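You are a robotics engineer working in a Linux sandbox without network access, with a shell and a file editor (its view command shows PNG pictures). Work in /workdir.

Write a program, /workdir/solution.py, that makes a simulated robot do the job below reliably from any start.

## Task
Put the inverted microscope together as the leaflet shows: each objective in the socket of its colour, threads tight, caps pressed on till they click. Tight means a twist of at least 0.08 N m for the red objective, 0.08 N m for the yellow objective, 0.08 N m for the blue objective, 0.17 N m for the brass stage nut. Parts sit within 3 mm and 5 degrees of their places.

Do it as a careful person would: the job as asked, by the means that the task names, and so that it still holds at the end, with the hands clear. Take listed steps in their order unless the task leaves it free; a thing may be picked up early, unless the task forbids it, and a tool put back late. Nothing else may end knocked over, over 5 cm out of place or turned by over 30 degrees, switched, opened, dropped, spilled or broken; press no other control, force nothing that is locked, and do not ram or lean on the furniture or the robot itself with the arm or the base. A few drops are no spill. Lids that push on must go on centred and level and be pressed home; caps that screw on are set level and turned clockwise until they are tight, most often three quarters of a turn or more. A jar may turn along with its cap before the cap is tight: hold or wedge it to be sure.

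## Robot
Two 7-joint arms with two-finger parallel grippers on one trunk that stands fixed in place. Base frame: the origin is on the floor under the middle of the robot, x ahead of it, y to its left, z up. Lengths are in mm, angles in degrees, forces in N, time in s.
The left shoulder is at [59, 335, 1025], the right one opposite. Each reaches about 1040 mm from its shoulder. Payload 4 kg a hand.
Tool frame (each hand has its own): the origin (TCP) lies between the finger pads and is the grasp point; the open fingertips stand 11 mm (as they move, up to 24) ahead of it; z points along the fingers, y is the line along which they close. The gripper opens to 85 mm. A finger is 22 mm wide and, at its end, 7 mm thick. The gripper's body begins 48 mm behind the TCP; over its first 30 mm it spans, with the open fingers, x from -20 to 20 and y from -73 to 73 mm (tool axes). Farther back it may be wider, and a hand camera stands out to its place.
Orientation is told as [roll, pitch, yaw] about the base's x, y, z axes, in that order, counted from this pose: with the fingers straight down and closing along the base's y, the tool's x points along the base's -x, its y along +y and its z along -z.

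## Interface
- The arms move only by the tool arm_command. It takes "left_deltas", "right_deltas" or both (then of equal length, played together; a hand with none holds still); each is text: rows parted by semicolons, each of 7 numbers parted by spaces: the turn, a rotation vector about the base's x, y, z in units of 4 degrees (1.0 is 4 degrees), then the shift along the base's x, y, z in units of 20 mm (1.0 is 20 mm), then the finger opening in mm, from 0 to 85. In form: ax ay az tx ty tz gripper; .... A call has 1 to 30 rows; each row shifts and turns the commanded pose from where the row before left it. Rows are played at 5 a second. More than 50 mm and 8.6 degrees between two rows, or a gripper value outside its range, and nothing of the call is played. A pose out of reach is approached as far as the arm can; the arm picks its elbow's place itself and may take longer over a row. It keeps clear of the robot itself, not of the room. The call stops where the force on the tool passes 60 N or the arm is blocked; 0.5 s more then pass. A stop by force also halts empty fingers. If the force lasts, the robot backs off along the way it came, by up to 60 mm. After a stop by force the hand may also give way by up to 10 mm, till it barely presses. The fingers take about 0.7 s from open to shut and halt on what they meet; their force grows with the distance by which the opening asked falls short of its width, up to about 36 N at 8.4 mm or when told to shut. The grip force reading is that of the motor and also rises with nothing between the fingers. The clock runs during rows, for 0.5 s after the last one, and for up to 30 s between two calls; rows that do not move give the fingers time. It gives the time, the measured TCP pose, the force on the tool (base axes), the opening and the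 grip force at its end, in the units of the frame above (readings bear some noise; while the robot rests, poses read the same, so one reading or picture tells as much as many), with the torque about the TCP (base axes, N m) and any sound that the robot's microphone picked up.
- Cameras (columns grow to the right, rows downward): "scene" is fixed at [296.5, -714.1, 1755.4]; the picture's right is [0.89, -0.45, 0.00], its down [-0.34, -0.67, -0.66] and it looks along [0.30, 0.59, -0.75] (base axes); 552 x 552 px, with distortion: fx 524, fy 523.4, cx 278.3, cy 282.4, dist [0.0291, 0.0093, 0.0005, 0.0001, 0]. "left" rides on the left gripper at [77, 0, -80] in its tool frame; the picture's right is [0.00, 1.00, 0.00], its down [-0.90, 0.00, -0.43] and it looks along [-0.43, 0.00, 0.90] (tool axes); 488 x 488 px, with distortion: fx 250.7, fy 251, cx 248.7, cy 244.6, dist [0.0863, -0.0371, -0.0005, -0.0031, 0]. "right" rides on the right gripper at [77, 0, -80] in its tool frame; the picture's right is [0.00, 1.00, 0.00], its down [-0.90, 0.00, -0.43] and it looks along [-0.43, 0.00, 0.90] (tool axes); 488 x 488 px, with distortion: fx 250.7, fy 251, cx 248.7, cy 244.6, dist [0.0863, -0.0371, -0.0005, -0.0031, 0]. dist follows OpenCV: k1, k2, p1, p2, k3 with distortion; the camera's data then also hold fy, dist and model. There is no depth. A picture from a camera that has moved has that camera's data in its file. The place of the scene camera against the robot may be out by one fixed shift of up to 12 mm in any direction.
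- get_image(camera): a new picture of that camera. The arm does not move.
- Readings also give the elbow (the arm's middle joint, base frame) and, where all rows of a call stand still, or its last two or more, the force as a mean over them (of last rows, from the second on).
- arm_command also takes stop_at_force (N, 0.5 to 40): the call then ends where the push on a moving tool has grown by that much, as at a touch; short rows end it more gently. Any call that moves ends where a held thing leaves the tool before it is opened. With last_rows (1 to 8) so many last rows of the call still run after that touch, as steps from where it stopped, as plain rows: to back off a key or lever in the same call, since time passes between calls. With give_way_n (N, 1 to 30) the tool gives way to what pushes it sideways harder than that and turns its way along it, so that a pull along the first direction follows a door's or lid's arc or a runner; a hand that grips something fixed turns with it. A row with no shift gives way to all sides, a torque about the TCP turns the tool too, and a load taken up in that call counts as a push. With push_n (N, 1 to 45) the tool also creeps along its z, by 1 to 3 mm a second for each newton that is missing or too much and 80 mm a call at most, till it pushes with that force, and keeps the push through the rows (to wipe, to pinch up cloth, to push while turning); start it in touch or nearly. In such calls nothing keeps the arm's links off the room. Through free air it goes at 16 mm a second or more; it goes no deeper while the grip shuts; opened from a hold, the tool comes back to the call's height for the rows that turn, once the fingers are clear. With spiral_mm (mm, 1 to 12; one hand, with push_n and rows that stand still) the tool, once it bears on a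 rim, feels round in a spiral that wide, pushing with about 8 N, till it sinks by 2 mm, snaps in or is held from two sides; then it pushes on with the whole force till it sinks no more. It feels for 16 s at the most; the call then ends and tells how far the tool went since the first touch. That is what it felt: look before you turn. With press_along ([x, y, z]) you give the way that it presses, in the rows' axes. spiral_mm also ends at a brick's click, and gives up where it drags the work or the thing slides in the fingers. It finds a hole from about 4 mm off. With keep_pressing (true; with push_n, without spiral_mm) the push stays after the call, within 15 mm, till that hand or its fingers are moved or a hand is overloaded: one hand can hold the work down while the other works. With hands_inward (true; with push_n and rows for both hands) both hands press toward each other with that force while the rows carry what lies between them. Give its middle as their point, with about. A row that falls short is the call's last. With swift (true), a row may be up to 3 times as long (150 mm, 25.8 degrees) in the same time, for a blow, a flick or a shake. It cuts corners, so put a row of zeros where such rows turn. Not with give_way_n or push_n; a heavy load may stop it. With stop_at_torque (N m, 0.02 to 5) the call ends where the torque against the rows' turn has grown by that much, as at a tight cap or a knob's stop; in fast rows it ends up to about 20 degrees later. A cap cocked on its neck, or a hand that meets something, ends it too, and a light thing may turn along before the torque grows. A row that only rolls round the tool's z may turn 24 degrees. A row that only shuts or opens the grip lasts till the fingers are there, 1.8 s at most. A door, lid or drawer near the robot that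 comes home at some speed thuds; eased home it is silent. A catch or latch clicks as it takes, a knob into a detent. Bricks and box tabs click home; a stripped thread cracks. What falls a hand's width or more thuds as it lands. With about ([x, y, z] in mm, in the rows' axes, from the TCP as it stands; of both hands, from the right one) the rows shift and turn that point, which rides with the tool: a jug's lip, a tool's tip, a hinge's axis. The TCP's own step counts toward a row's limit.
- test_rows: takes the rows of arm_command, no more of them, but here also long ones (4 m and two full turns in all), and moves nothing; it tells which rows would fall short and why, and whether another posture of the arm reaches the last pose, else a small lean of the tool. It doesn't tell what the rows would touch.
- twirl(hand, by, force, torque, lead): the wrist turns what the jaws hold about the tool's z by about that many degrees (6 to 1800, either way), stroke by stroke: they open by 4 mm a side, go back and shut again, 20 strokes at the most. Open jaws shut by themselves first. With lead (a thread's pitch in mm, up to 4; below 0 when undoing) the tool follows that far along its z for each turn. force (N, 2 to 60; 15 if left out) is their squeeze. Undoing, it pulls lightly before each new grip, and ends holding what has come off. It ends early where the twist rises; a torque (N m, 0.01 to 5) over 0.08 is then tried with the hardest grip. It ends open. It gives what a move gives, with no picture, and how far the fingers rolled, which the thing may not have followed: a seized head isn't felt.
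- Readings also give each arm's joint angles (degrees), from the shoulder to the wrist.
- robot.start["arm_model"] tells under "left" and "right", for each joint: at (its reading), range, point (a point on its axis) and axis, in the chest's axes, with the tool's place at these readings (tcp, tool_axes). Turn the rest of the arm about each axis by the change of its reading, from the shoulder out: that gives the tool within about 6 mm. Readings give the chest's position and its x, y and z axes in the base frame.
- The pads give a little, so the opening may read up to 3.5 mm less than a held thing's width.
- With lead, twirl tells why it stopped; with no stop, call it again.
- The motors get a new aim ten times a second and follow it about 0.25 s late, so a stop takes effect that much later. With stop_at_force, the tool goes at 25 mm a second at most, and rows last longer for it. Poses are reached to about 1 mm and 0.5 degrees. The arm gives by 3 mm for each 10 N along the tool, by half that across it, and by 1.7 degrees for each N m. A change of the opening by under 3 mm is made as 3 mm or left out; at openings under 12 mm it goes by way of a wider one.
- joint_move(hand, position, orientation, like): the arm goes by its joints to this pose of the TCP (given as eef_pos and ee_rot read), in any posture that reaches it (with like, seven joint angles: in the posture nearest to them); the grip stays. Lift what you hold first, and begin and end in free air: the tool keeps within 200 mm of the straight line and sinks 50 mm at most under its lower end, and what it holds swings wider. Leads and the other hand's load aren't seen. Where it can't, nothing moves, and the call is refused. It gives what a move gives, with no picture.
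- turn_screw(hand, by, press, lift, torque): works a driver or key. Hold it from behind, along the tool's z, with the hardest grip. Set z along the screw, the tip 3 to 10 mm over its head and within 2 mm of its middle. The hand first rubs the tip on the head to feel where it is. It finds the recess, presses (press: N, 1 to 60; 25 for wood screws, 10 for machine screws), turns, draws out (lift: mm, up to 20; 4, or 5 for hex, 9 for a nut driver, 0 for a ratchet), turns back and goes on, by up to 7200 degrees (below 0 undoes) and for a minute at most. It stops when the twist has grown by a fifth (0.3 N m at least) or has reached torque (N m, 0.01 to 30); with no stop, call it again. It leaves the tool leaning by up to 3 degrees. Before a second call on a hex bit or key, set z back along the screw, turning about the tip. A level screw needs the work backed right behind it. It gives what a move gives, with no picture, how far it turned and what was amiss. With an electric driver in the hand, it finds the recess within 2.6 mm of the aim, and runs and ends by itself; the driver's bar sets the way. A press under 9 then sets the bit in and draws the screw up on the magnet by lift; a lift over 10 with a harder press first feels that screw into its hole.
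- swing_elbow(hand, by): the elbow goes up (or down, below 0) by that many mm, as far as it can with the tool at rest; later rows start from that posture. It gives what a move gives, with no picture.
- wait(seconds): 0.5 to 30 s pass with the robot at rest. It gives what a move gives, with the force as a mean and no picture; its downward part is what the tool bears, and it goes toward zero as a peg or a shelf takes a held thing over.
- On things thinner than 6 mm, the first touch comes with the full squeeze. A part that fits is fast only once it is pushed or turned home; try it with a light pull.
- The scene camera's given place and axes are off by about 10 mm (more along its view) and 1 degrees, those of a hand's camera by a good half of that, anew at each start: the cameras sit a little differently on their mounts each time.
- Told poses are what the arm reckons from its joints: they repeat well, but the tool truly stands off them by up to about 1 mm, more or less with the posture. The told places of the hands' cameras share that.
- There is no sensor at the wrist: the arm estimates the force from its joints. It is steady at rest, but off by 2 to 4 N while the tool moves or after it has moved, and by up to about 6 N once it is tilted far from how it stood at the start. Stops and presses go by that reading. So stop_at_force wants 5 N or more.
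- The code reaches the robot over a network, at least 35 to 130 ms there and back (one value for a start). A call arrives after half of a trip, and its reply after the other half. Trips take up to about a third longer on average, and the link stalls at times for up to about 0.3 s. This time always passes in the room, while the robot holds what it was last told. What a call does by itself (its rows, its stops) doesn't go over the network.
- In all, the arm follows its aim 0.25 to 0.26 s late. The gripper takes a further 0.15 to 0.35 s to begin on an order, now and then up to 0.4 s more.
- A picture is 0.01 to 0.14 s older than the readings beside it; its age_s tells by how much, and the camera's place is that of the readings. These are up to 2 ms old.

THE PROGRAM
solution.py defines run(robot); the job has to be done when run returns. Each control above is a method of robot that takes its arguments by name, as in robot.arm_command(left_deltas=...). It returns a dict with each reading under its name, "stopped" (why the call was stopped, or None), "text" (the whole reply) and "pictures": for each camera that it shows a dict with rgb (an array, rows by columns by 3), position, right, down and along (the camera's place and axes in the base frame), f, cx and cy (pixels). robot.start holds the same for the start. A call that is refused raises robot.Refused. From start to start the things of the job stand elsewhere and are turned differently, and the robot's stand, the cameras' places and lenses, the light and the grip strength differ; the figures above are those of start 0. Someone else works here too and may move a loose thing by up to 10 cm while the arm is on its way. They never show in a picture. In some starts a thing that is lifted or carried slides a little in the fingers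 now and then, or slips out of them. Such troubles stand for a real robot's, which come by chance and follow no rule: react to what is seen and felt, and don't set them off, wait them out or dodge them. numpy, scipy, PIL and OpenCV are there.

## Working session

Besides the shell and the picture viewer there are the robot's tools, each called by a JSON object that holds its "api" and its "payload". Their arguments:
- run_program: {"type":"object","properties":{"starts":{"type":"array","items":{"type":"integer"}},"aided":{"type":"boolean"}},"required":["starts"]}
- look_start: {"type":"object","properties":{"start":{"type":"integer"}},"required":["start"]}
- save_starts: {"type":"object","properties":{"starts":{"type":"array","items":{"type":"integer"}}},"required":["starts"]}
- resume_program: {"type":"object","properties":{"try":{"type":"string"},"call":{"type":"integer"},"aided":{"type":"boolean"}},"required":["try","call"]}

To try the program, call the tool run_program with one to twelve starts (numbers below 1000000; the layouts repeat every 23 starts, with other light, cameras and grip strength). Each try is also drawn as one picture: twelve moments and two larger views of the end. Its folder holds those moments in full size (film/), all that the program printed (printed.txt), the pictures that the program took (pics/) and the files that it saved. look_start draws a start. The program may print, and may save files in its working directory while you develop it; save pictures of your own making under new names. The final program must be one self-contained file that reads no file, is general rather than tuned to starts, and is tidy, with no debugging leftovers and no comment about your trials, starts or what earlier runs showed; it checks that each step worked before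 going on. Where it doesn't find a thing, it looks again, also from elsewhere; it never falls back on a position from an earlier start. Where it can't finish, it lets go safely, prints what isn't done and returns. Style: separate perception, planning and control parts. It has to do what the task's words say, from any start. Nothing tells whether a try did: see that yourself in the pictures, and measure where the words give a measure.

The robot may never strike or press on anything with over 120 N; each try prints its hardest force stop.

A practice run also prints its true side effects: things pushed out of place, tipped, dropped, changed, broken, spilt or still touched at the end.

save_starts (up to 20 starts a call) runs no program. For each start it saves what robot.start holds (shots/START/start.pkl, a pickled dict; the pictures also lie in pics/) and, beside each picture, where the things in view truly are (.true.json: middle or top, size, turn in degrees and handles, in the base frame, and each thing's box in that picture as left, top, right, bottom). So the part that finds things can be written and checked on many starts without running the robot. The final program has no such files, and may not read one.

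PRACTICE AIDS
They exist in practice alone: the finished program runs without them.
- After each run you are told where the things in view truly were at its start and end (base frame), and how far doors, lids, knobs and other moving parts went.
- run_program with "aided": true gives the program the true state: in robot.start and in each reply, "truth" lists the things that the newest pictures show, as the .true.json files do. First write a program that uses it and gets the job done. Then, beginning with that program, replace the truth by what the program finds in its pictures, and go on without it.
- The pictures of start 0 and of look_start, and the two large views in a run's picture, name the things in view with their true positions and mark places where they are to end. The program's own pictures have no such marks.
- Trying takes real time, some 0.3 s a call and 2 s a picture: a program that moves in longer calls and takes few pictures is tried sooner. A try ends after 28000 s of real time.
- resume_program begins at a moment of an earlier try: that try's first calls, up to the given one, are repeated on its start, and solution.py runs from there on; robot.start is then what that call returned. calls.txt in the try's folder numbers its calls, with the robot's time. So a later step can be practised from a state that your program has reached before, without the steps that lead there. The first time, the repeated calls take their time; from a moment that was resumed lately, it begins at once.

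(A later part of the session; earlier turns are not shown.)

```bash
cd /workdir && cat src/2_perception.py
```

```text
# ======================================================================================
# Perception
# ======================================================================================

FLAT = (9, 9, 0.01, 0.01, 0.01, 9)        # how loosely a fit holds a thing that stands on a known level
SEEN = 0.55                               # share of its outline that a thing has to show
GLIMPSED = 0.33                           # and one that is expected at just that place


class View:
    """One picture. `mount` corrects the camera's told pose and is shared by all its pictures."""

    def __init__(self, picture, mount, tool=None, opening=OPEN):
        self.mount, self.tool = mount, tool
        self.told = shift(picture["position"])
        axes = np.stack([picture["right"], picture["down"], picture["along"]], 1)
        self.told[:3, :3] = Rotation.from_matrix(axes).as_matrix()
        self.focal = np.array([picture["f"], picture.get("fy", picture["f"])])
        self.centre = np.array([picture["cx"], picture["cy"]])
        self.distortion = picture.get("dist", np.zeros(5))
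        self.rgb = picture["rgb"]
        self.free = np.zeros(self.rgb.shape[:2], np.uint8)
        self.free[4:-4, 4:-4] = 1
        if tool is not None:
            self.free[self.covered([PALM.at(tool), *(solid.at(tool) for solid, _ in finger_solids(opening))])] = 0

    @property
    def pose(self):
        return self.told @ twist(self.mount)

    def project(self, points):
        """Pixels of points; those far outside the field of view land far outside the picture."""
        local = apply(inv(self.pose), points)
        x, y = (local[:, :2] / np.maximum(local[:, 2:], 1e-3)).T
        k1, k2, p1, p2, k3 = self.distortion
        r2 = x * x + y * y
        gain = 1 + r2 * (k1 + r2 * (k2 + r2 * k3))
        bent = np.stack([x * gain + 2 * p1 * x * y + p2 * (r2 + 2 * x * x),
                         y * gain + 2 * p2 * x * y + p1 * (r2 + 2 * y * y)], 1)
        return np.where(r2[:, None] < 2.6, bent * self.focal + self.centre, -9999)

    def cells(self, points):
        """The rows and columns of points, drawn in to the picture's border."""
        return tuple(np.clip(np.round(self.project(points)[:, ::-1]), 0, np.array(self.free.shape) - 1).astype(int).T)

    def shows(self, points):
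        return self.free[self.cells(points)] > 0

    def covered(self, solids):
        """The pixels that solids take up, with a narrow margin."""
        mask = np.zeros_like(self.free)
        for solid in solids:
            corners = self.project(solid.surface(solid.half.max() / 3))
            corners = corners[np.abs(corners).max(1) < 2000]
            if len(corners):
                cv2.fillConvexPoly(mask, cv2.convexHull(corners.astype(np.int32)), 1)
        return cv2.dilate(mask, np.ones((5, 5), np.uint8)) > 0

    @lru_cache(maxsize=12)
    def channels(self):
        r, g, b = cv2.split(cv2.GaussianBlur(self.rgb.astype(np.float32), (0, 0), 0.7))
        light = 255 * ((r + g + b + 15) / 780) ** 0.75
        return {LIGHT: light, SHADE: light, RED: np.maximum(r - g - 2 * np.maximum(g - b, 0), 0),
                YELLOW: np.maximum(np.minimum(r, g) - b, 0), GREEN: np.maximum(g - np.maximum(r, b), 0),
                BLUE: np.maximum(b - r, -10)}

    def sample(self, channel, pixels):
        return np.sign(channel) * cv2.remap(self.channels()[abs(channel)], pixels.astype(np.float32), None,
                                            cv2.INTER_CUBIC, borderMode=cv2.BORDER_REPLICATE)


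def wall_outline(wall, channel, eye):
    """The two lines along which a cylinder is seen to end."""
    local = apply(inv(wall.pose), eye)
    radius, half = wall.half[1:]
    spread = np.degrees(np.arccos(min(1, radius / max(norm(local[:2]), 1e-6))))
    outs = [apply(turn((bearing(local) + s * spread) * Z), X) for s in (1, -1)]
    lines = join(*(line(o * radius - half * Z, o * radius + half * Z, o, channel, count=6) for o in outs))
    return lines.at(wall.pose)[:len(lines) if angle(local, Z) > 25 else 0]


def visible_edges(kind, pose, view, screens=()):
    """The edges of a thing that a picture can show, given solids that may be in the way."""
    eye = view.pose[:3, 3]
    edges = join(kind.edges.at(pose), *(wall_outline(w.at(pose), channel, eye) for w, channel in kind.walls))
    sight = unit(edges.point - eye)
    away = (sight * edges.out).sum(1)
    shown = view.shows(edges.point) & np.choose(edges.side + 1, [away < -0.2, True, away > 0.02])
    middle = apply(pose, kind.middle)
    ray = middle + np.outer(np.arange(0, 201, 25), unit(eye - middle))
    screens = [solid for solid in screens if solid.distance(ray).min() < kind.radius + kind.height]
    screens += [solid.at(pose) for solid in kind.solids if kind.opaque]
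    if screens:
        steps = np.r_[2:30:3, 30:200:8]
        probes = (edges.point[:, None] - sight[:, None] * steps[:, None]).reshape(-1, 3)
        for solid in screens:
            shown &= solid.distance(probes).reshape(len(edges), -1).min(1) > -0.3
    return edges[shown]


def match_edges(edges, view, span):
    """Search across each edge. Gives the pixels found, the search directions and the contrasts."""
    pixels = view.project(edges.point)
    across = unit((view.project(edges.point + 0.1 * edges.along) - pixels)[:, ::-1] * [1, -1])
    across *= np.sign(((view.project(edges.point + 0.1 * edges.out) - pixels) * across).sum(1))[:, None]
    steps = np.arange(-span - 1, span + 1.01, 0.5)
    profile = np.zeros((len(edges), len(steps)))
    for channel in np.unique(edges.channel):
        own = edges.channel == channel
        profile[own] = view.sample(channel, pixels[own, None] + across[own, None] * steps[:, None])
    fall = profile[:, :-2] - profile[:, 2:]
    fall[edges.channel == SHADE] = np.abs(fall[edges.channel == SHADE])
    before, here, after, steps = fall[:, :-2], fall[:, 1:-1], fall[:, 2:], steps[2:-2]
    peaks = np.where((here >= before) & (here > after), np.maximum(here, 0), 0)
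    best = np.arange(len(edges)), (peaks * np.exp(-0.5 * (steps / span) ** 2)).argmax(1)
    fine = 0.25 * (before - after)[best] / np.minimum((before - 2 * here + after)[best], -1e-6)
    return pixels + across * (steps[best[1]] + np.clip(fine, -0.5, 0.5))[:, None], across, peaks[best]


def fit(kind, pose, views, slack, spans=(5, 3, 2, 2), screens=(), frame=None, mount_slack=()):
    """Move a pose until the model's edges lie on those of the pictures.

    `slack` tells how far each of its six freedoms may go, in the axes of `frame` (its own if left
    out). With `mount_slack`, the mount that the views share is fitted along with it.
    """
    frame = pose if frame is None else frame
    stiffness = 1 / np.array([*slack, *mount_slack]) ** 2
    first_mount = views[0].mount.copy()

    def adopt(values):
        if mount_slack:
            views[0].mount[:] = first_mount + values[6:]
        return about(frame, twist(values[:6])) @ pose

    def misses(values, matches):
        moved = adopt(values)
        return np.concatenate([((view.project(apply(moved, points)) - found) * across).sum(1)
                               for view, points, found, across, _ in matches])

    state = np.zeros(len(stiffness))
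    for span in spans:
        now, matches = adopt(state), []
        for view in views:
            edges = visible_edges(kind, now, view, screens)
            matches.append((view, apply(inv(now), edges.point), *match_edges(edges, view, span)))
        trust = np.clip((np.concatenate([m[-1] for m in matches]) - 2) / 8, 0, 1)
        miss = misses(state, matches)
        slope = np.stack([misses(state + 0.01 * e, matches) - miss for e in np.eye(len(state))], 1) / 0.01
        step = np.zeros(len(state))
        for scale in np.geomspace(span, max(0.7, span / 4), 8):
            weight = trust / (1 + ((miss + slope @ step) / scale) ** 2) ** 2
            step = -np.linalg.solve(slope.T @ (slope * weight[:, None]) + np.diag(stiffness),
                                    slope.T @ (weight * miss) + stiffness * state)
        state += step
    return adopt(state)


def support(kind, pose, views, screens=(), span=2):
    """The share of a thing's outline that the pictures bear out; NaN if they cannot show it."""
    shares, channels = [], []
    for view in views:
        edges = visible_edges(kind, pose, view, screens)
        pixels = np.clip(np.round(1.6 * view.focal[0] / norm(view.pose[:3, 3] - pose[:3, 3])) / 2, 1, span)
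        shares.append(np.clip((match_edges(edges, view, pixels)[2] - 1.5) / 5, 0, 1))
        channels.append(abs(edges.channel))
    shares, channels = np.concatenate(shares), np.concatenate(channels)
    if len(shares) < 12:
        return np.nan
    by_channel = [shares[channels == c].mean() for c in np.unique(channels) if (channels == c).sum() > 8]
    return (shares.mean() + min([shares.mean(), *by_channel])) / 2


class Chart:
    """The contrast of several pictures, laid out on level planes over a patch of the bench."""

    def __init__(self, views, frame, half, cell=1.5):
        self.views, self.frame, self.cell = views, frame, cell
        self.grid = np.stack(np.meshgrid(*(np.arange(-h, h, cell) for h in half)), -1)
        self.shape = self.grid.shape[:2]
        self.planes = {}

    def points(self, z):
        return apply(self.frame, np.c_[self.grid.reshape(-1, 2), np.full(np.prod(self.shape), z)])

    def plane(self, z, channel, side):
        """How a channel falls along x and y at a height, as far as edges on that side could cause it."""
        if (z, channel, side) not in self.planes:
            points, total, count = self.points(z), np.zeros((*self.shape, 2)), np.zeros(self.shape)
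            for view in self.views:
                shown = view.shows(points).reshape(self.shape)
                level = view.sample(channel, view.project(points).reshape(*self.shape, 2))
                fall = -np.stack(np.gradient(cv2.GaussianBlur(level, (0, 0), 0.7))[::-1], -1)
                sight = self.grid - apply(inv(self.frame), view.pose[:3, 3])[:2]
                counted = shown & (side * (sight * fall).sum(2) >= 0)
                total += fall * (counted / (norm(fall, axis=2) + 6))[..., None]
                count += shown
            self.planes[z, channel, side] = (total / (count[..., None] + 0.3)).astype(np.float32)
        return self.planes[z, channel, side]

    def votes(self, edges):
        """For each cell, how well the edges would match if their origin stood over it."""
        cells = np.round(edges.point[:, :2] / self.cell).astype(int)
        half = np.abs(cells).max()
        keys = np.c_[np.round(edges.point[:, 2]), edges.channel, edges.side].astype(int)
        votes = np.zeros(self.shape, np.float32)
        for key in np.unique(keys, axis=0):
            own = (keys == key).all(1)
            for axis in (0, 1) if own.sum() >= 12 else ():
                kernel = np.zeros((2 * half + 1,) * 2, np.float32)
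                np.add.at(kernel, (cells[own, 1] + half, cells[own, 0] + half), edges.out[own, axis])
                votes += cv2.filter2D(self.plane(*key)[..., axis], -1, kernel, borderType=cv2.BORDER_CONSTANT)
        return votes

    def find(self, kind, screens=(), count=6):
        """Likely poses of a part that stands as it is kept, as (support, pose), best first.

        `screens` are the solids of other things: it is neither inside nor seen through them.
        """
        headings = np.arange(0, 360 / kind.symmetry, 4) if kind.symmetry else [0]
        stances = [shift(0, 0, kind.level) @ turn(heading * Z) @ turn(-kind.sag * Y) for heading in headings]
        votes = np.array([self.votes(kind.edges.at(stance)) for stance in stances])
        best, middles, found = votes.max(0), self.points(kind.level + kind.height / 2), []
        for solid in screens:
            best[solid.distance(middles).reshape(self.shape) < 6] = -np.inf
        for _ in range(count):
            row, column = np.unravel_index(best.argmax(), self.shape)
            best[norm(self.grid - self.grid[row, column], axis=2) < 15] = -np.inf
            pose = self.frame @ shift(*self.grid[row, column], 0) @ stances[votes[:, row, column].argmax()]
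            pose = fit(kind, pose, self.views, FLAT, (4, 2, 2))
            found.append((np.nan_to_num(support(kind, pose, self.views, screens)), pose))
        return sorted(found, key=lambda f: -f[0])


def all_round(kind):
    """A part with the outlines of all its solids, as it may show them after a fall."""
    edges = list(kind.marks)
    for solid in kind.solids:
        x, y, z = solid.half
        if solid.round:
            own = [circle(x, end, SHADE) for end in (z, -z)]
        else:
            own = [rectangle(0, x, y, end, SHADE) for end in (z, -z)]
            own += [line((i, j, -z), (i, j, z), unit(np.array([i, j, 0])), SHADE) for i in (x, -x) for j in (y, -y)]
        edges.append(join(*own).at(solid.pose))
    return replace(kind, edges=join(*edges), walls=[(solid, SHADE) for solid in kind.solids if solid.round],
                   opaque=True)


class Search:
    """Looks for a part in any pose, by laying its painted skin over the blotches of several pictures."""

    def __init__(self, kind, views, known):
        self.kind, self.views, self.known = kind, views, known
        self.random = np.random.default_rng(0)
        self.paints, self.paint_of = np.unique(kind.skin[2], return_inverse=True)
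        self.girth = np.median(np.ptp(kind.skin[0], axis=0))
        self.likeness = [np.stack([self.looks_like(view, paint) for paint in self.paints]) for view in views]

    def scale(self, view):
        """Pixels for each mm on the bench."""
        return view.focal[0] / (view.pose[2, 3] - BENCH)

    def looks_like(self, view, paint):
        """From 1 to -1, whether each pixel has a paint; neither where it is hidden or a known thing explains it."""
        light = view.channels()[LIGHT]
        hues = {hue: np.clip(7.5 * view.channels()[hue] / light - 3, -1, 1) for hue in (RED, YELLOW, GREEN, BLUE)}
        if paint in hues:
            likeness = hues[paint]
        else:
            patch = np.ones((int(1.6 * self.girth * self.scale(view)),) * 2, np.uint8)
            ground = cv2.morphologyEx(cv2.GaussianBlur(light, (0, 0), 3), cv2.MORPH_OPEN, patch)
            likeness = np.minimum(np.clip(10 * np.log(light / ground) - 3, -1, 1) * int(paint), -np.max([*hues.values()], 0))
        explained = view.covered([solid for solid in self.known if solid.paint == paint])
        return np.minimum(likeness, ~explained) * view.free

    def seeds(self, chart, count):
        """The places where the pictures agree on most of the part's main paint."""
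        points = np.vstack([chart.points(z).reshape(*chart.shape, 3)[::3, ::3].reshape(-1, 3) for z in range(10, 90, 12)])
        main, total = np.bincount(self.paint_of, 1 + (self.kind.skin[2] > LIGHT)).argmax(), np.zeros(len(points))
        for view, likeness in zip(self.views, self.likeness):
            blotches = cv2.GaussianBlur(likeness[main], (0, 0), self.girth * self.scale(view) / 4)
            total += blotches[view.cells(points)]
        for _ in range(count):
            seed = points[total.argmax()]
            total[norm(points[:, :2] - seed[:2], axis=1) < self.girth] = -np.inf
            yield seed

    def overlap(self, middles, turns):
        """For each of many poses, how well the skin that faces the cameras lies on its paints."""
        points, normals = ((vectors @ turns.as_matrix().transpose(0, 2, 1)).reshape(-1, 3)
                           for vectors in (self.kind.skin[0] - self.kind.middle, self.kind.skin[1]))
        points += np.repeat(middles, len(self.paint_of), axis=0)
        paints, agreed, weights = np.tile(self.paint_of, len(middles)), 0, 0
        for view, likeness in zip(self.views, self.likeness):
            facing = np.clip((unit(view.pose[:3, 3] - points) * normals).sum(1) + 0.1, 0, 0.5)
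            agreed, weights = agreed + facing * likeness[(paints, *view.cells(points))], weights + facing
        sunk = np.maximum(BENCH - 2 - points[:, 2].reshape(len(middles), -1).min(1), 0)
        return agreed.reshape(len(middles), -1).sum(1) / weights.reshape(len(middles), -1).sum(1) - sunk / 30

    def climb(self, seed, count):
        """Poses near a seed that overlap well: the best of many, each then bettered by ever smaller random steps."""
        middles = seed + self.random.normal(0, self.girth / 8, (1500, 3))
        turns = Rotation.random(len(middles), self.random)
        kept = np.argsort(-self.overlap(middles, turns))[:count]
        for step in np.geomspace(0.3, 0.02, 14):
            kept = np.repeat(kept, 16)
            steps = self.random.normal(0, step, (len(kept), 6)) * (np.arange(len(kept)) % 16 > 0)[:, None]
            middles = middles[kept] + steps[:, :3] * self.girth / 3
            turns = Rotation.from_rotvec(steps[:, 3:]) * turns[kept]
            kept = np.arange(count) * 16 + self.overlap(middles, turns).reshape(count, 16).argmax(1)
        return [shift(middles[i]) @ turn(turns[i].as_rotvec(degrees=True)) @ shift(-self.kind.middle) for i in kept]

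    def best(self, seed, count):
        """The likeliest pose near a seed by paints and outlines together, as (merit, pose)."""
        model, middle, rated = all_round(self.kind), shift(self.kind.middle), []
        for pose in self.climb(seed, count):
            pose = fit(model, pose, self.views, (3, 3, 3, 9, 9, 9), (3, 2, 2), frame=pose @ middle)
            overlap = self.overlap(apply(pose, [self.kind.middle]), Rotation.from_matrix([pose[:3, :3]]))[0]
            rated.append(((overlap + np.nan_to_num(support(model, pose, self.views, self.known))) / 2, pose, overlap))
        return max(rated, key=lambda r: r[0])


def spot_base(view, middle, half):
    """The pose of the microscope's base as one picture has it, or None. The turret's rings give it away."""
    chart = Chart([view], shift(*middle, BENCH), half, 2.5)
    headings = np.arange(-90, 90, 6)
    rings = BASE.edges[BASE.edges.channel > LIGHT]
    votes = np.array([np.min([chart.votes(rings[rings.channel == colour].at(turn(heading * Z)))
                              for colour in OBJECTIVES], 0) for heading in headings])
    heading, row, column = np.unravel_index(votes.argmax(), votes.shape)
    pose = chart.frame @ shift(*chart.grid[row, column], 0) @ turn(headings[heading] * Z)
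    turret = pose @ shift(0, 0, 76)
    pose = fit(replace(BASE, edges=rings), pose, [view], (9, 9, 3, 0.1, 0.1, 9), (4, 3, 2), frame=turret)
    pose = fit(BASE, pose, [view], (9, 9, 3, 0.5, 0.5, 9), (5, 3, 2, 2), frame=turret)
    return pose if support(BASE, pose, [view]) > SEEN else None


def fit_mount(views, sightings):
    """Set the mount of a hand's camera so that its sightings of the base agree. Gives the base's pose."""
    marks, mount = BASE.edges.point[::8], views[0].mount
    seen = [view.project(apply(pose, marks)) for view, pose in zip(views, sightings)]

    def misses(values):
        mount[:] = values[:6]
        points = apply(shift(*values[6:8], BENCH) @ turn(values[8] * Z), marks)
        return np.concatenate([np.clip(view.project(points) - pixels, -99, 99).ravel()
                               for view, pixels in zip(views, seen)] + [mount / 5])

    start = np.r_[mount, sightings[0][:2, 3], bearing(sightings[0][:, 0])]
    values = least_squares(misses, start, loss="soft_l1").x
    mount[:] = values[:6]
    pose = shift(*values[6:8], BENCH) @ turn(values[8] * Z)
    return fit(BASE, pose, views, (9, 9, 0.1, 0.01, 0.01, 9), (3, 2, 2), mount_slack=(9, 9, 9, 2, 2, 2))


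def squeezed(kind, grip, grasp):
    """A part as it looks between the pads: before any background, and oval if it is soft."""
    across = grasp[:3, 1]
    squeeze = np.eye(4)
    squeeze[:3, :3] -= np.outer(across, across) * grip.give / grip.width
    edges = kind.edges.at(squeeze)
    return replace(kind, edges=replace(edges, channel=np.where(abs(edges.channel) == LIGHT, SHADE, edges.channel)))


def along_pads(motion):
    """What remains of a motion in the tool's frame when the pads keep a part centred and square."""
    offset, rotation = difference(np.eye(4), motion)
    return shift(offset * [1, 0, 1]) @ turn(rotation * Y)


def track_in_hand(kind, held, before, after):
    """A part's pose in the hand in a later picture, given its pose there in an earlier one.

    A slide is believed only where it explains the picture clearly better than no slide does.
    """
    slack, pads = (0.5, 1, 1.5, 0.3, 3, 0.3), shift(0, 0, 10)

    def refit(view, start):
        return inv(view.tool) @ fit(kind, view.tool @ start, [view], slack, (3, 2, 2), frame=view.tool @ pads)

    def share(pose):
        return np.nan_to_num(support(kind, after.tool @ pose, [after], span=1))

    then = refit(before, held)
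    now = max((refit(after, shift(x, 0, z) @ then) for x in (0, -2, 2) for z in (0, -2, 2, 4, 7)),
              key=lambda pose: share(pose) - 0.04 * norm((pose - then)[:3, 3] * [2, 1, 1]))
    slide = along_pads(now @ inv(then))
    note("in hand", share(then), share(now), *difference(held, slide @ held))
    return slide @ held if share(now) > max(SEEN, share(then) + 0.25) else held
```

```bash
cd /workdir && cat src/3_planning.py src/4_control.py
```

```text
# ======================================================================================
# Planning
# ======================================================================================

REACH = 720            # how far a wrist is sent from its shoulder
TUCK = 290             # and how near, seen from above
SPIN_STEP = 10         # between the grasps that are tried around a round part
LEANS = range(5, 75, 5)
HOVER = 8              # the gap between a part and its partner before it is lowered


def wrap(degrees):
    return (degrees + 180) % 360 - 180


def pointing(heading, lean):
    """Tool axes: fingers down, camera toward the heading, fingertips leaned the same way."""
    return turn(heading * Z) @ turn(-lean * Y) @ turn(180 * X)


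def wrist(tool):
    return tool[:3, 3] - HAND * tool[:3, 2]


def elbow(side, tool):
    reach = wrist(tool) - SHOULDERS[side]
    along = (UPPER_ARM ** 2 - FOREARM ** 2 + reach @ reach) / (2 * norm(reach))
    up = unit(Z - unit(reach) * unit(reach)[2])
    return SHOULDERS[side] + unit(reach) * along + up * np.sqrt(max(UPPER_ARM ** 2 - along ** 2, 0))


def wrist_angles(side, tool):
    """How far the wrist is bent, and how far the hand is rolled from its easiest way round."""
    forearm = wrist(tool) - elbow(side, tool)
    return angle(forearm, tool[:3, 2]), angle(np.cross(tool[:3, 2], forearm), tool[:3, 1])


def reachable(side, tool):
    """Whether an arm takes this pose with its elbow up and its wrist away from all limits."""
    reach = wrist(tool) - SHOULDERS[side]
    if norm(reach) > REACH + 1 or norm(reach[:2]) < TUCK - 1:
        return False
    bend, roll = wrist_angles(side, tool)
    return bend < 25 or (bend < 112 and roll < 160)


def within_reach(side, tool):
    """The pose shifted level, toward the shoulder or away from it, until the wrist can be there."""
    reach = wrist(tool) - SHOULDERS[side]
    out = np.clip(norm(reach[:2]), TUCK, np.sqrt(max(REACH ** 2 - reach[2] ** 2, 1)))
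    return shift(*(unit(reach[:2]) * out - reach[:2]), 0) @ tool


def gap(points, berths, solids, enough=30):
    """The least distance from points to solids, less the points' berths; at most `enough`."""
    least = enough
    for solid in solids:
        near = norm(points - solid.pose[:3, 3], axis=1) - berths < norm(solid.half) + least
        if near.any():
            least = min(least, (solid.distance(points[near]) - berths[near]).min())
    return least


def clearance(side, tool, opening, solids, load=np.zeros((0, 3))):
    """The room around the forearm, the hand and its load (points in the tool's frame)."""
    points, berths = hand_points(round(opening))
    forearm = np.linspace(wrist(tool), elbow(side, tool), 8)
    return gap(np.vstack([apply(tool, np.vstack([points, load])), forearm]),
               np.r_[berths, np.zeros(len(load)), np.full(8, 65)], solids)


def sweep(side, a, b):
    """Poses from a to b. The hand turns the way that keeps its camera off the shoulder's side."""
    tilts, headings = [], []
    for tool in (a, b):
        tilt, outward = tip_onto(-Z, tool[:3, 2]), bearing(wrist(tool) - SHOULDERS[side])
        tilts.append(difference(np.eye(4), tilt)[1])
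        headings.append(outward + wrap(bearing((inv(tilt) @ tool)[:3, 0]) - outward))
    turning = np.hypot(headings[1] - headings[0], norm(tilts[1] - tilts[0]))
    count = int(max(norm(b[:3, 3] - a[:3, 3]) / 30, turning / 7)) + 1
    steps = zip(*(np.linspace(*ends, count + 1)[1:] for ends in ((a[:3, 3], b[:3, 3]), tilts, headings)))
    return [shift(position) @ turn(tilt) @ pointing(heading, 0) for position, tilt, heading in steps]


def route(side, start, goal, opening, solids, load):
    """Poses that lead up, across and down at the lowest clear height; None if there is no way."""
    wanted = min(15, *(clearance(side, end, opening, solids, load) - 2 for end in (start, goal)))
    low, high = sorted([start[2, 3], goal[2, 3]])
    for level, retreat in [(low, 0), *itertools.product(np.arange(high, high + 300, 35), (0, 90, 180))]:
        corners = [start, goal]
        if level > low:
            back = [-retreat * unit((end[:3, 3] - SHOULDERS[side]) * [1, 1, 0]) for end in corners]
            corners[1:1] = [within_reach(side, shift(b + (level - end[2, 3]) * Z) @ end)
                            for b, end in zip(back, corners)]
        poses = [pose if reachable(side, pose) else within_reach(side, pose)
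                 for a, b in zip(corners, corners[1:]) for pose in sweep(side, a, b)][:-1]
        if all(clearance(side, pose, opening, solids, load) >= wanted for pose in poses):
            return poses + [goal]
    return None


def viewpoint(side, target, distance, solids, heading=0, lean=25, around=0):
    """A tool pose whose camera faces a point from about that far, leaned as far as reach demands."""
    outward = bearing(target - SHOULDERS[side])
    for stretch, more in itertools.product((1, 0.8, 1.3), range(0, 50, 5)):
        axes = about(turn(outward * Z), turn(-more * Y)) @ pointing(outward + around, lean) @ turn(-heading * Z)
        tool = shift(target - apply(axes @ CAMERA, np.array([0, -0.15, 1]) * distance * stretch)) @ axes
        tool = tool if norm((wrist(tool) - SHOULDERS[side])[:2]) > TUCK else within_reach(side, tool)
        if reachable(side, tool) and clearance(side, tool, OPEN, solids) > 20:
            return tool
    return None


def grasp(grip, heading, lean):
    """The tool's pose in a part's frame. The pads' lowest corners come down to the grip's low end."""
    slope, rise = max(np.tan(np.radians(lean)), 1e-6), (grip.high - grip.low) / 2
    inset = (min(rise / slope, 2 * PAD * np.hypot(1, slope) - rise * slope) - rise * slope) / 2
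    return (shift(grip.x, 0, grip.low) @ turn(heading * Z) @ shift(-inset, 0, 0)
            @ pointing(0, lean) @ shift(PAD, 0, -fingertip(grip.width)))


def raised(tool, part_pose, height):
    """A tool pose shifted along a part's axis."""
    return shift(height * part_pose[:3, 2]) @ tool


def standoff(side, tool, part_pose, height):
    """Where the hand waits and looks: clear of a part and drawn back along the fingers."""
    return within_reach(side, raised(tool, part_pose, height) @ shift(0, 0, -35))


@dataclass
class Hold:
    """A way to have a part in the hand."""
    side: str
    grip: Grip
    grasp: np.ndarray        # the tool's pose in the part's frame
    cost: float
    stroke: float = 0        # how far the hand can turn the part clockwise from here


def on_top(kind, hold):
    """The tool's pose in a part's frame with the axes of a hold, and the fingertips' edge on the top's middle."""
    axes = shift(-hold.grasp[:3, 3]) @ hold.grasp
    return shift(0, 0, kind.height) @ axes @ shift(PAD, 0, -fingertip(kind.rim))


def grasps(kind, grip, lean):
    """The grasps on a part, keyed by heading and by the spin that leaves the part looking the same."""
    spins = range(0, 360, 360 // kind.symmetry if kind.symmetry else SPIN_STEP)
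    skin = np.vstack([hand_points(round(opening))[0] for opening in (grip.wide, grip.loose)])
    return {(heading, spin): turn(spin * Z) @ grasp(grip, heading, lean) for heading in grip.headings
            if gap(apply(grasp(grip, heading, lean), skin), np.zeros(len(skin)), kind.solids) > 1 for spin in spins}


def holds(side, pose, grip, options, lift, opening, solids):
    """Those grasps on a part at a pose that the arm reaches, also when lifted, with room to spare."""
    found = {}
    for key, option in options.items():
        tool = pose @ option
        if reachable(side, tool) and reachable(side, raised(tool, pose, lift)):
            room = min(clearance(side, raised(tool, pose, h), opening, solids) for h in (0, lift / 2))
            sideways = abs(wrap(bearing(tool[:3, 0]) - bearing(pose[:3, 3] - SHOULDERS[side])))
            stiff = max(15 - wrist_angles(side, tool)[0], 0)
            if room > 1:
                found[key] = Hold(side, grip, option, 60 / min(room, 15) + sideways / 25 + stiff)
    return found


def with_strokes(found):
    """Rate holds by how far they can turn on through the neighbouring ones."""
    for (heading, spin), hold in found.items():
        while hold.stroke < 120 and (heading, (spin - hold.stroke - SPIN_STEP) % 360) in found:
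            hold.stroke += SPIN_STEP
    return {key: replace(hold, cost=hold.cost + 1500 / hold.stroke)
            for key, hold in found.items() if hold.stroke >= 30}


def plan_transfer(part, solids):
    """The cheapest pair of matching holds, at the part's pose and at its place; or None."""
    kind, least, best = part.kind, np.inf, None
    for (rank, grip), lean, side in itertools.product(enumerate(kind.grips), LEANS, SHOULDERS):
        effort = 20 * rank + abs(lean - 8)
        if lean > grip.lean or effort + 8 > least:
            continue
        options = grasps(kind, grip, lean)
        places = holds(side, part.place, grip, options, kind.entry + HOVER, grip.loose, solids)
        if kind.fastening == "screw":
            places = with_strokes(places)
        picks = holds(side, part.pose, grip, options, kind.lift, grip.wide, solids) if places else {}
        for (a, pick), (b, place) in itertools.product(picks.items(), places.items()):
            swing = angle((part.pose @ pick.grasp)[:3, 1], (part.place @ place.grasp)[:3, 1])
            cost = effort + pick.cost + place.cost + swing / 30
            if a[0] == b[0] and cost < least:
                least, best = cost, (pick, place)
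    return best


# ======================================================================================
# Control
# ======================================================================================

LEVEL_TOOL = np.diag([-1.0, 1, -1])        # the tool's axes where its angles read zero
PITCH = 1                                  # of all threads
TIGHT = 0.23                               # N m; a good margin over the tightest that is asked for
STIFFNESS = 1.25                           # N for each mm that the aim lies beyond a rigid thing
PECKS = [(0, 0)] + [point[:2] for r, count in ((1.2, 6), (2.4, 10)) for point in circle(r, 0, 0, count=count).point]


class Setback(Exception):
    """A step went wrong in a way that another attempt may mend."""


class Arm:
    """One arm with its gripper and camera. `aim` follows the pose that the robot was last told."""

    def __init__(self, robot, side):
        self.robot, self.side = robot, side
        self.reading = robot.start
        self.aim, self.opening = self.pose, OPEN
        self.mount = np.zeros(6)
        self.clicks = 0

    def read(self, name):
        return np.array(self.reading[f"{self.side}_{name}"], float)

    @property
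    def pose(self):
        pose = shift(self.read("eef_pos"))
        pose[:3, :3] = Rotation.from_euler("xyz", self.read("ee_rot"), degrees=True).as_matrix() @ LEVEL_TOOL
        return pose

    @property
    def width(self):
        return float(self.read("gripper_width"))

    def call(self, control, **arguments):
        try:
            self.reading = control(**arguments)
        except self.robot.Refused as refusal:
            self.aim = self.pose
            raise Setback(f"the robot refused a move: {refusal}") from refusal
        self.clicks += any(sound in str(self.reading.get("heard")) for sound in ("snap", "click"))

    def look(self):
        picture = self.robot.get_image(camera=self.side)["pictures"][self.side]
        return View(picture, self.mount, self.pose, self.width)

    def play(self, steps, **options):
        """Go through steps, each a pose or an opening of the jaws. Tells whether the arm was stopped."""
        rows, path = [], [self.aim]
        for step in steps:
            pose, self.opening = (self.aim, step) if np.isscalar(step) else (step, self.opening)
            offset, rotation = difference(self.aim, pose)
            count = int(max(norm(offset) / 48, norm(rotation) / 8.4)) + 1
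            numbers = [*(rotation / count / 4), *(offset / count / 20), self.opening]
            rows += [" ".join(f"{number:.4f}" for number in numbers)] * count
            path += between(self.aim, pose, np.linspace(0.1, 1, 10))
            self.aim = pose
        for first in range(0, len(rows), 30):
            options[f"{self.side}_deltas"] = ";".join(rows[first:first + 30])
            self.call(self.robot.arm_command, **options)
            if self.reading["stopped"] or "push_n" in options:
                marks = apply(self.pose, 50 * np.eye(3))
                on_path = min(path, key=lambda pose: norm(apply(pose, 50 * np.eye(3)) - marks))
                self.aim = on_path if "row's line" in self.reading["text"] else self.pose
                break
        return bool(self.reading["stopped"])

    def move(self, poses):
        """Go through free air and come to rest."""
        if self.play([*poses, poses[-1]]):
            raise Setback(f"the {self.side} arm was stopped: {self.reading['stopped']}")
        offset, rotation = difference(self.aim, self.pose)
        self.aim, = between(self.aim, self.pose, [1 if norm(offset) > 1.5 or norm(rotation) > 1 else 0.25])
        if norm(offset) > 12 or norm(rotation) > 5:
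            raise Setback(f"the {self.side} arm fell short of its aim")

    def line(self, goal, step):
        """Poses on the straight way to a goal."""
        count = int(norm(goal[:3, 3] - self.aim[:3, 3]) / step) + 1
        return between(self.aim, goal, np.arange(1, count + 1) / count)

    def settle(self, goal, held):
        """Bring a frame that rides on the tool to a pose, and again until it stands well on that pose's z axis."""
        tool = goal @ inv(held)
        self.move(self.line(tool, 15))
        for _ in range(4):
            offset, rotation = difference(self.pose @ held, goal)
            if norm(np.cross(offset, goal[:3, 2])) < 0.45 and norm(rotation) < 0.5:
                break
            self.move([raised(tool, goal, 2), tool])

    def touch(self, goal, step, force):
        """Go straight toward a pose until the tool meets that force. Tells whether it did."""
        return self.play(self.line(goal, step), stop_at_force=force)

    def jaws(self, opening):
        self.play([opening])

    def holds(self, grip):
        return grip.fits(self.width) and self.read("finger_force") > 1.2

    def regrip(self, poses, grip):
        if self.play([grip.loose, *poses, poses[-1], grip.shut]):
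            raise Setback(f"the {self.side} arm was stopped: {self.reading['stopped']}")

    def feel_for_hole(self, direction, force):
        self.play([self.aim] * 2, push_n=force, spiral_mm=4, press_along=direction.tolist())

    def unwind(self, goal):
        """Go to a pose by the joints, into the posture that the planning counts on."""
        angles = Rotation.from_matrix(goal[:3, :3] @ LEVEL_TOOL).as_euler("xyz", degrees=True)
        self.call(self.robot.joint_move, hand=self.side, position=goal[:3, 3].tolist(),
                  orientation=angles.tolist(), like=[0, 5, 0, 70, 0, 80, 0])
        self.aim = self.pose


def insert(arm, goal, held, entry, travel):
    """Lower a held part along its axis until it bears on its seat or on the start of its fastening.

    Where it lands on the rim, a short part is slid round until it drops in. A long one would only
    tilt in the fingers, so it is lifted and tried again a little to the side.
    """
    axis, short = goal[:3, 2], norm(held[:3, 3]) < 100

    def proud():
        return (arm.pose @ held - goal)[:3, 3] @ axis - travel

    for aside in PECKS[::3] if short else PECKS:
        arm.settle(goal @ shift(*aside, entry + 4), held)
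        arm.touch(goal @ shift(*aside, travel - 12) @ inv(held), 2.5, 6)
        note("insert", proud(), (inv(goal) @ arm.pose @ held)[:2, 3])
        if proud() > 2 and (short or proud() < entry - 5):
            arm.feel_for_hole(-axis, 12)
            note("after spiral", proud(), (inv(goal) @ arm.pose @ held)[:2, 3])
        if proud() < -7:
            raise Setback("it met nothing where its seat should be")
        if proud() < 3:
            return
    raise Setback("it does not go in")


def screw_down(arm, frame, travel, hold):
    """Turn a held part clockwise about a frame's z axis, stroke by stroke, until it is tight.

    The torque reading is rough, so the thread counts as tight only once it has stopped several
    strokes in a row at their start.
    """
    start, turned, refusals = arm.pose, 0, 0

    def arc(first, last):
        return [about(frame, shift(0, 0, -min((turned + a) / 360 * PITCH, travel)) @ turn(-a * Z)) @ start
                for a in np.linspace(first, last, int(abs(last - first) / 8.3) + 2)[1:]]

    while turned < 360 * (travel / PITCH + 3):
        bearing_down = shift(-2 * frame[:3, 2] * (turned == 0))
        stopped = arm.play([bearing_down @ pose for pose in arc(0, hold.stroke)], stop_at_torque=TIGHT)
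        done = max(-difference(start, arm.pose)[1] @ frame[:3, 2], 0.1)
        refusals = (refusals + 1 if done < 40 else 1) if stopped else 0
        note("stroke", turned, done) if refusals > 1 else 0
        if refusals >= (3 if turned > 330 * travel / PITCH else 6):
            return
        turned += done
        arm.regrip(arc(done, 0), hold.grip)
        if not arm.holds(hold.grip):
            raise Setback("it got away from the fingers")
    raise Setback("its thread does not get tight")


def press(arm, axis, limit, depth):
    """Push against an axis, up to a force or a depth, until there is a click. Tells whether there was."""
    start, clicks = arm.pose, arm.clicks
    for _ in range(8):
        missing = limit - arm.read("ft_force") @ axis
        if arm.clicks > clicks or missing < 3 or (start - arm.pose)[:3, 3] @ axis > depth:
            break
        arm.play(arm.line(shift(-min(missing, 10) / STIFFNESS * axis) @ arm.aim, 2.5))
    note("press", (arm.pose - start)[:3, 3] @ axis, arm.read("ft_force") @ axis, arm.clicks > clicks)
    arm.play(arm.line(arm.pose, 10))
    return arm.clicks > clicks


def press_on_top(arm, pose, tool):
    """Press a cap with the fingertips, `tool` being the hand's pose on it. Tells whether it clicked."""
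    axis, home, clicks = pose[:3, 2], pose @ tool, arm.clicks
    arm.settle(pose @ shift(0, 0, 7), inv(tool))
    arm.touch(raised(home, pose, -10), 2.5, 6)
    note("top", (arm.pose - home)[:3, 3] @ axis)
    if arm.clicks == clicks and (arm.pose - home)[:3, 3] @ axis > -3.5:
        press(arm, axis, 54, 8)
    arm.play(arm.line(raised(home, pose, 8), 8))
    return arm.clicks > clicks
```

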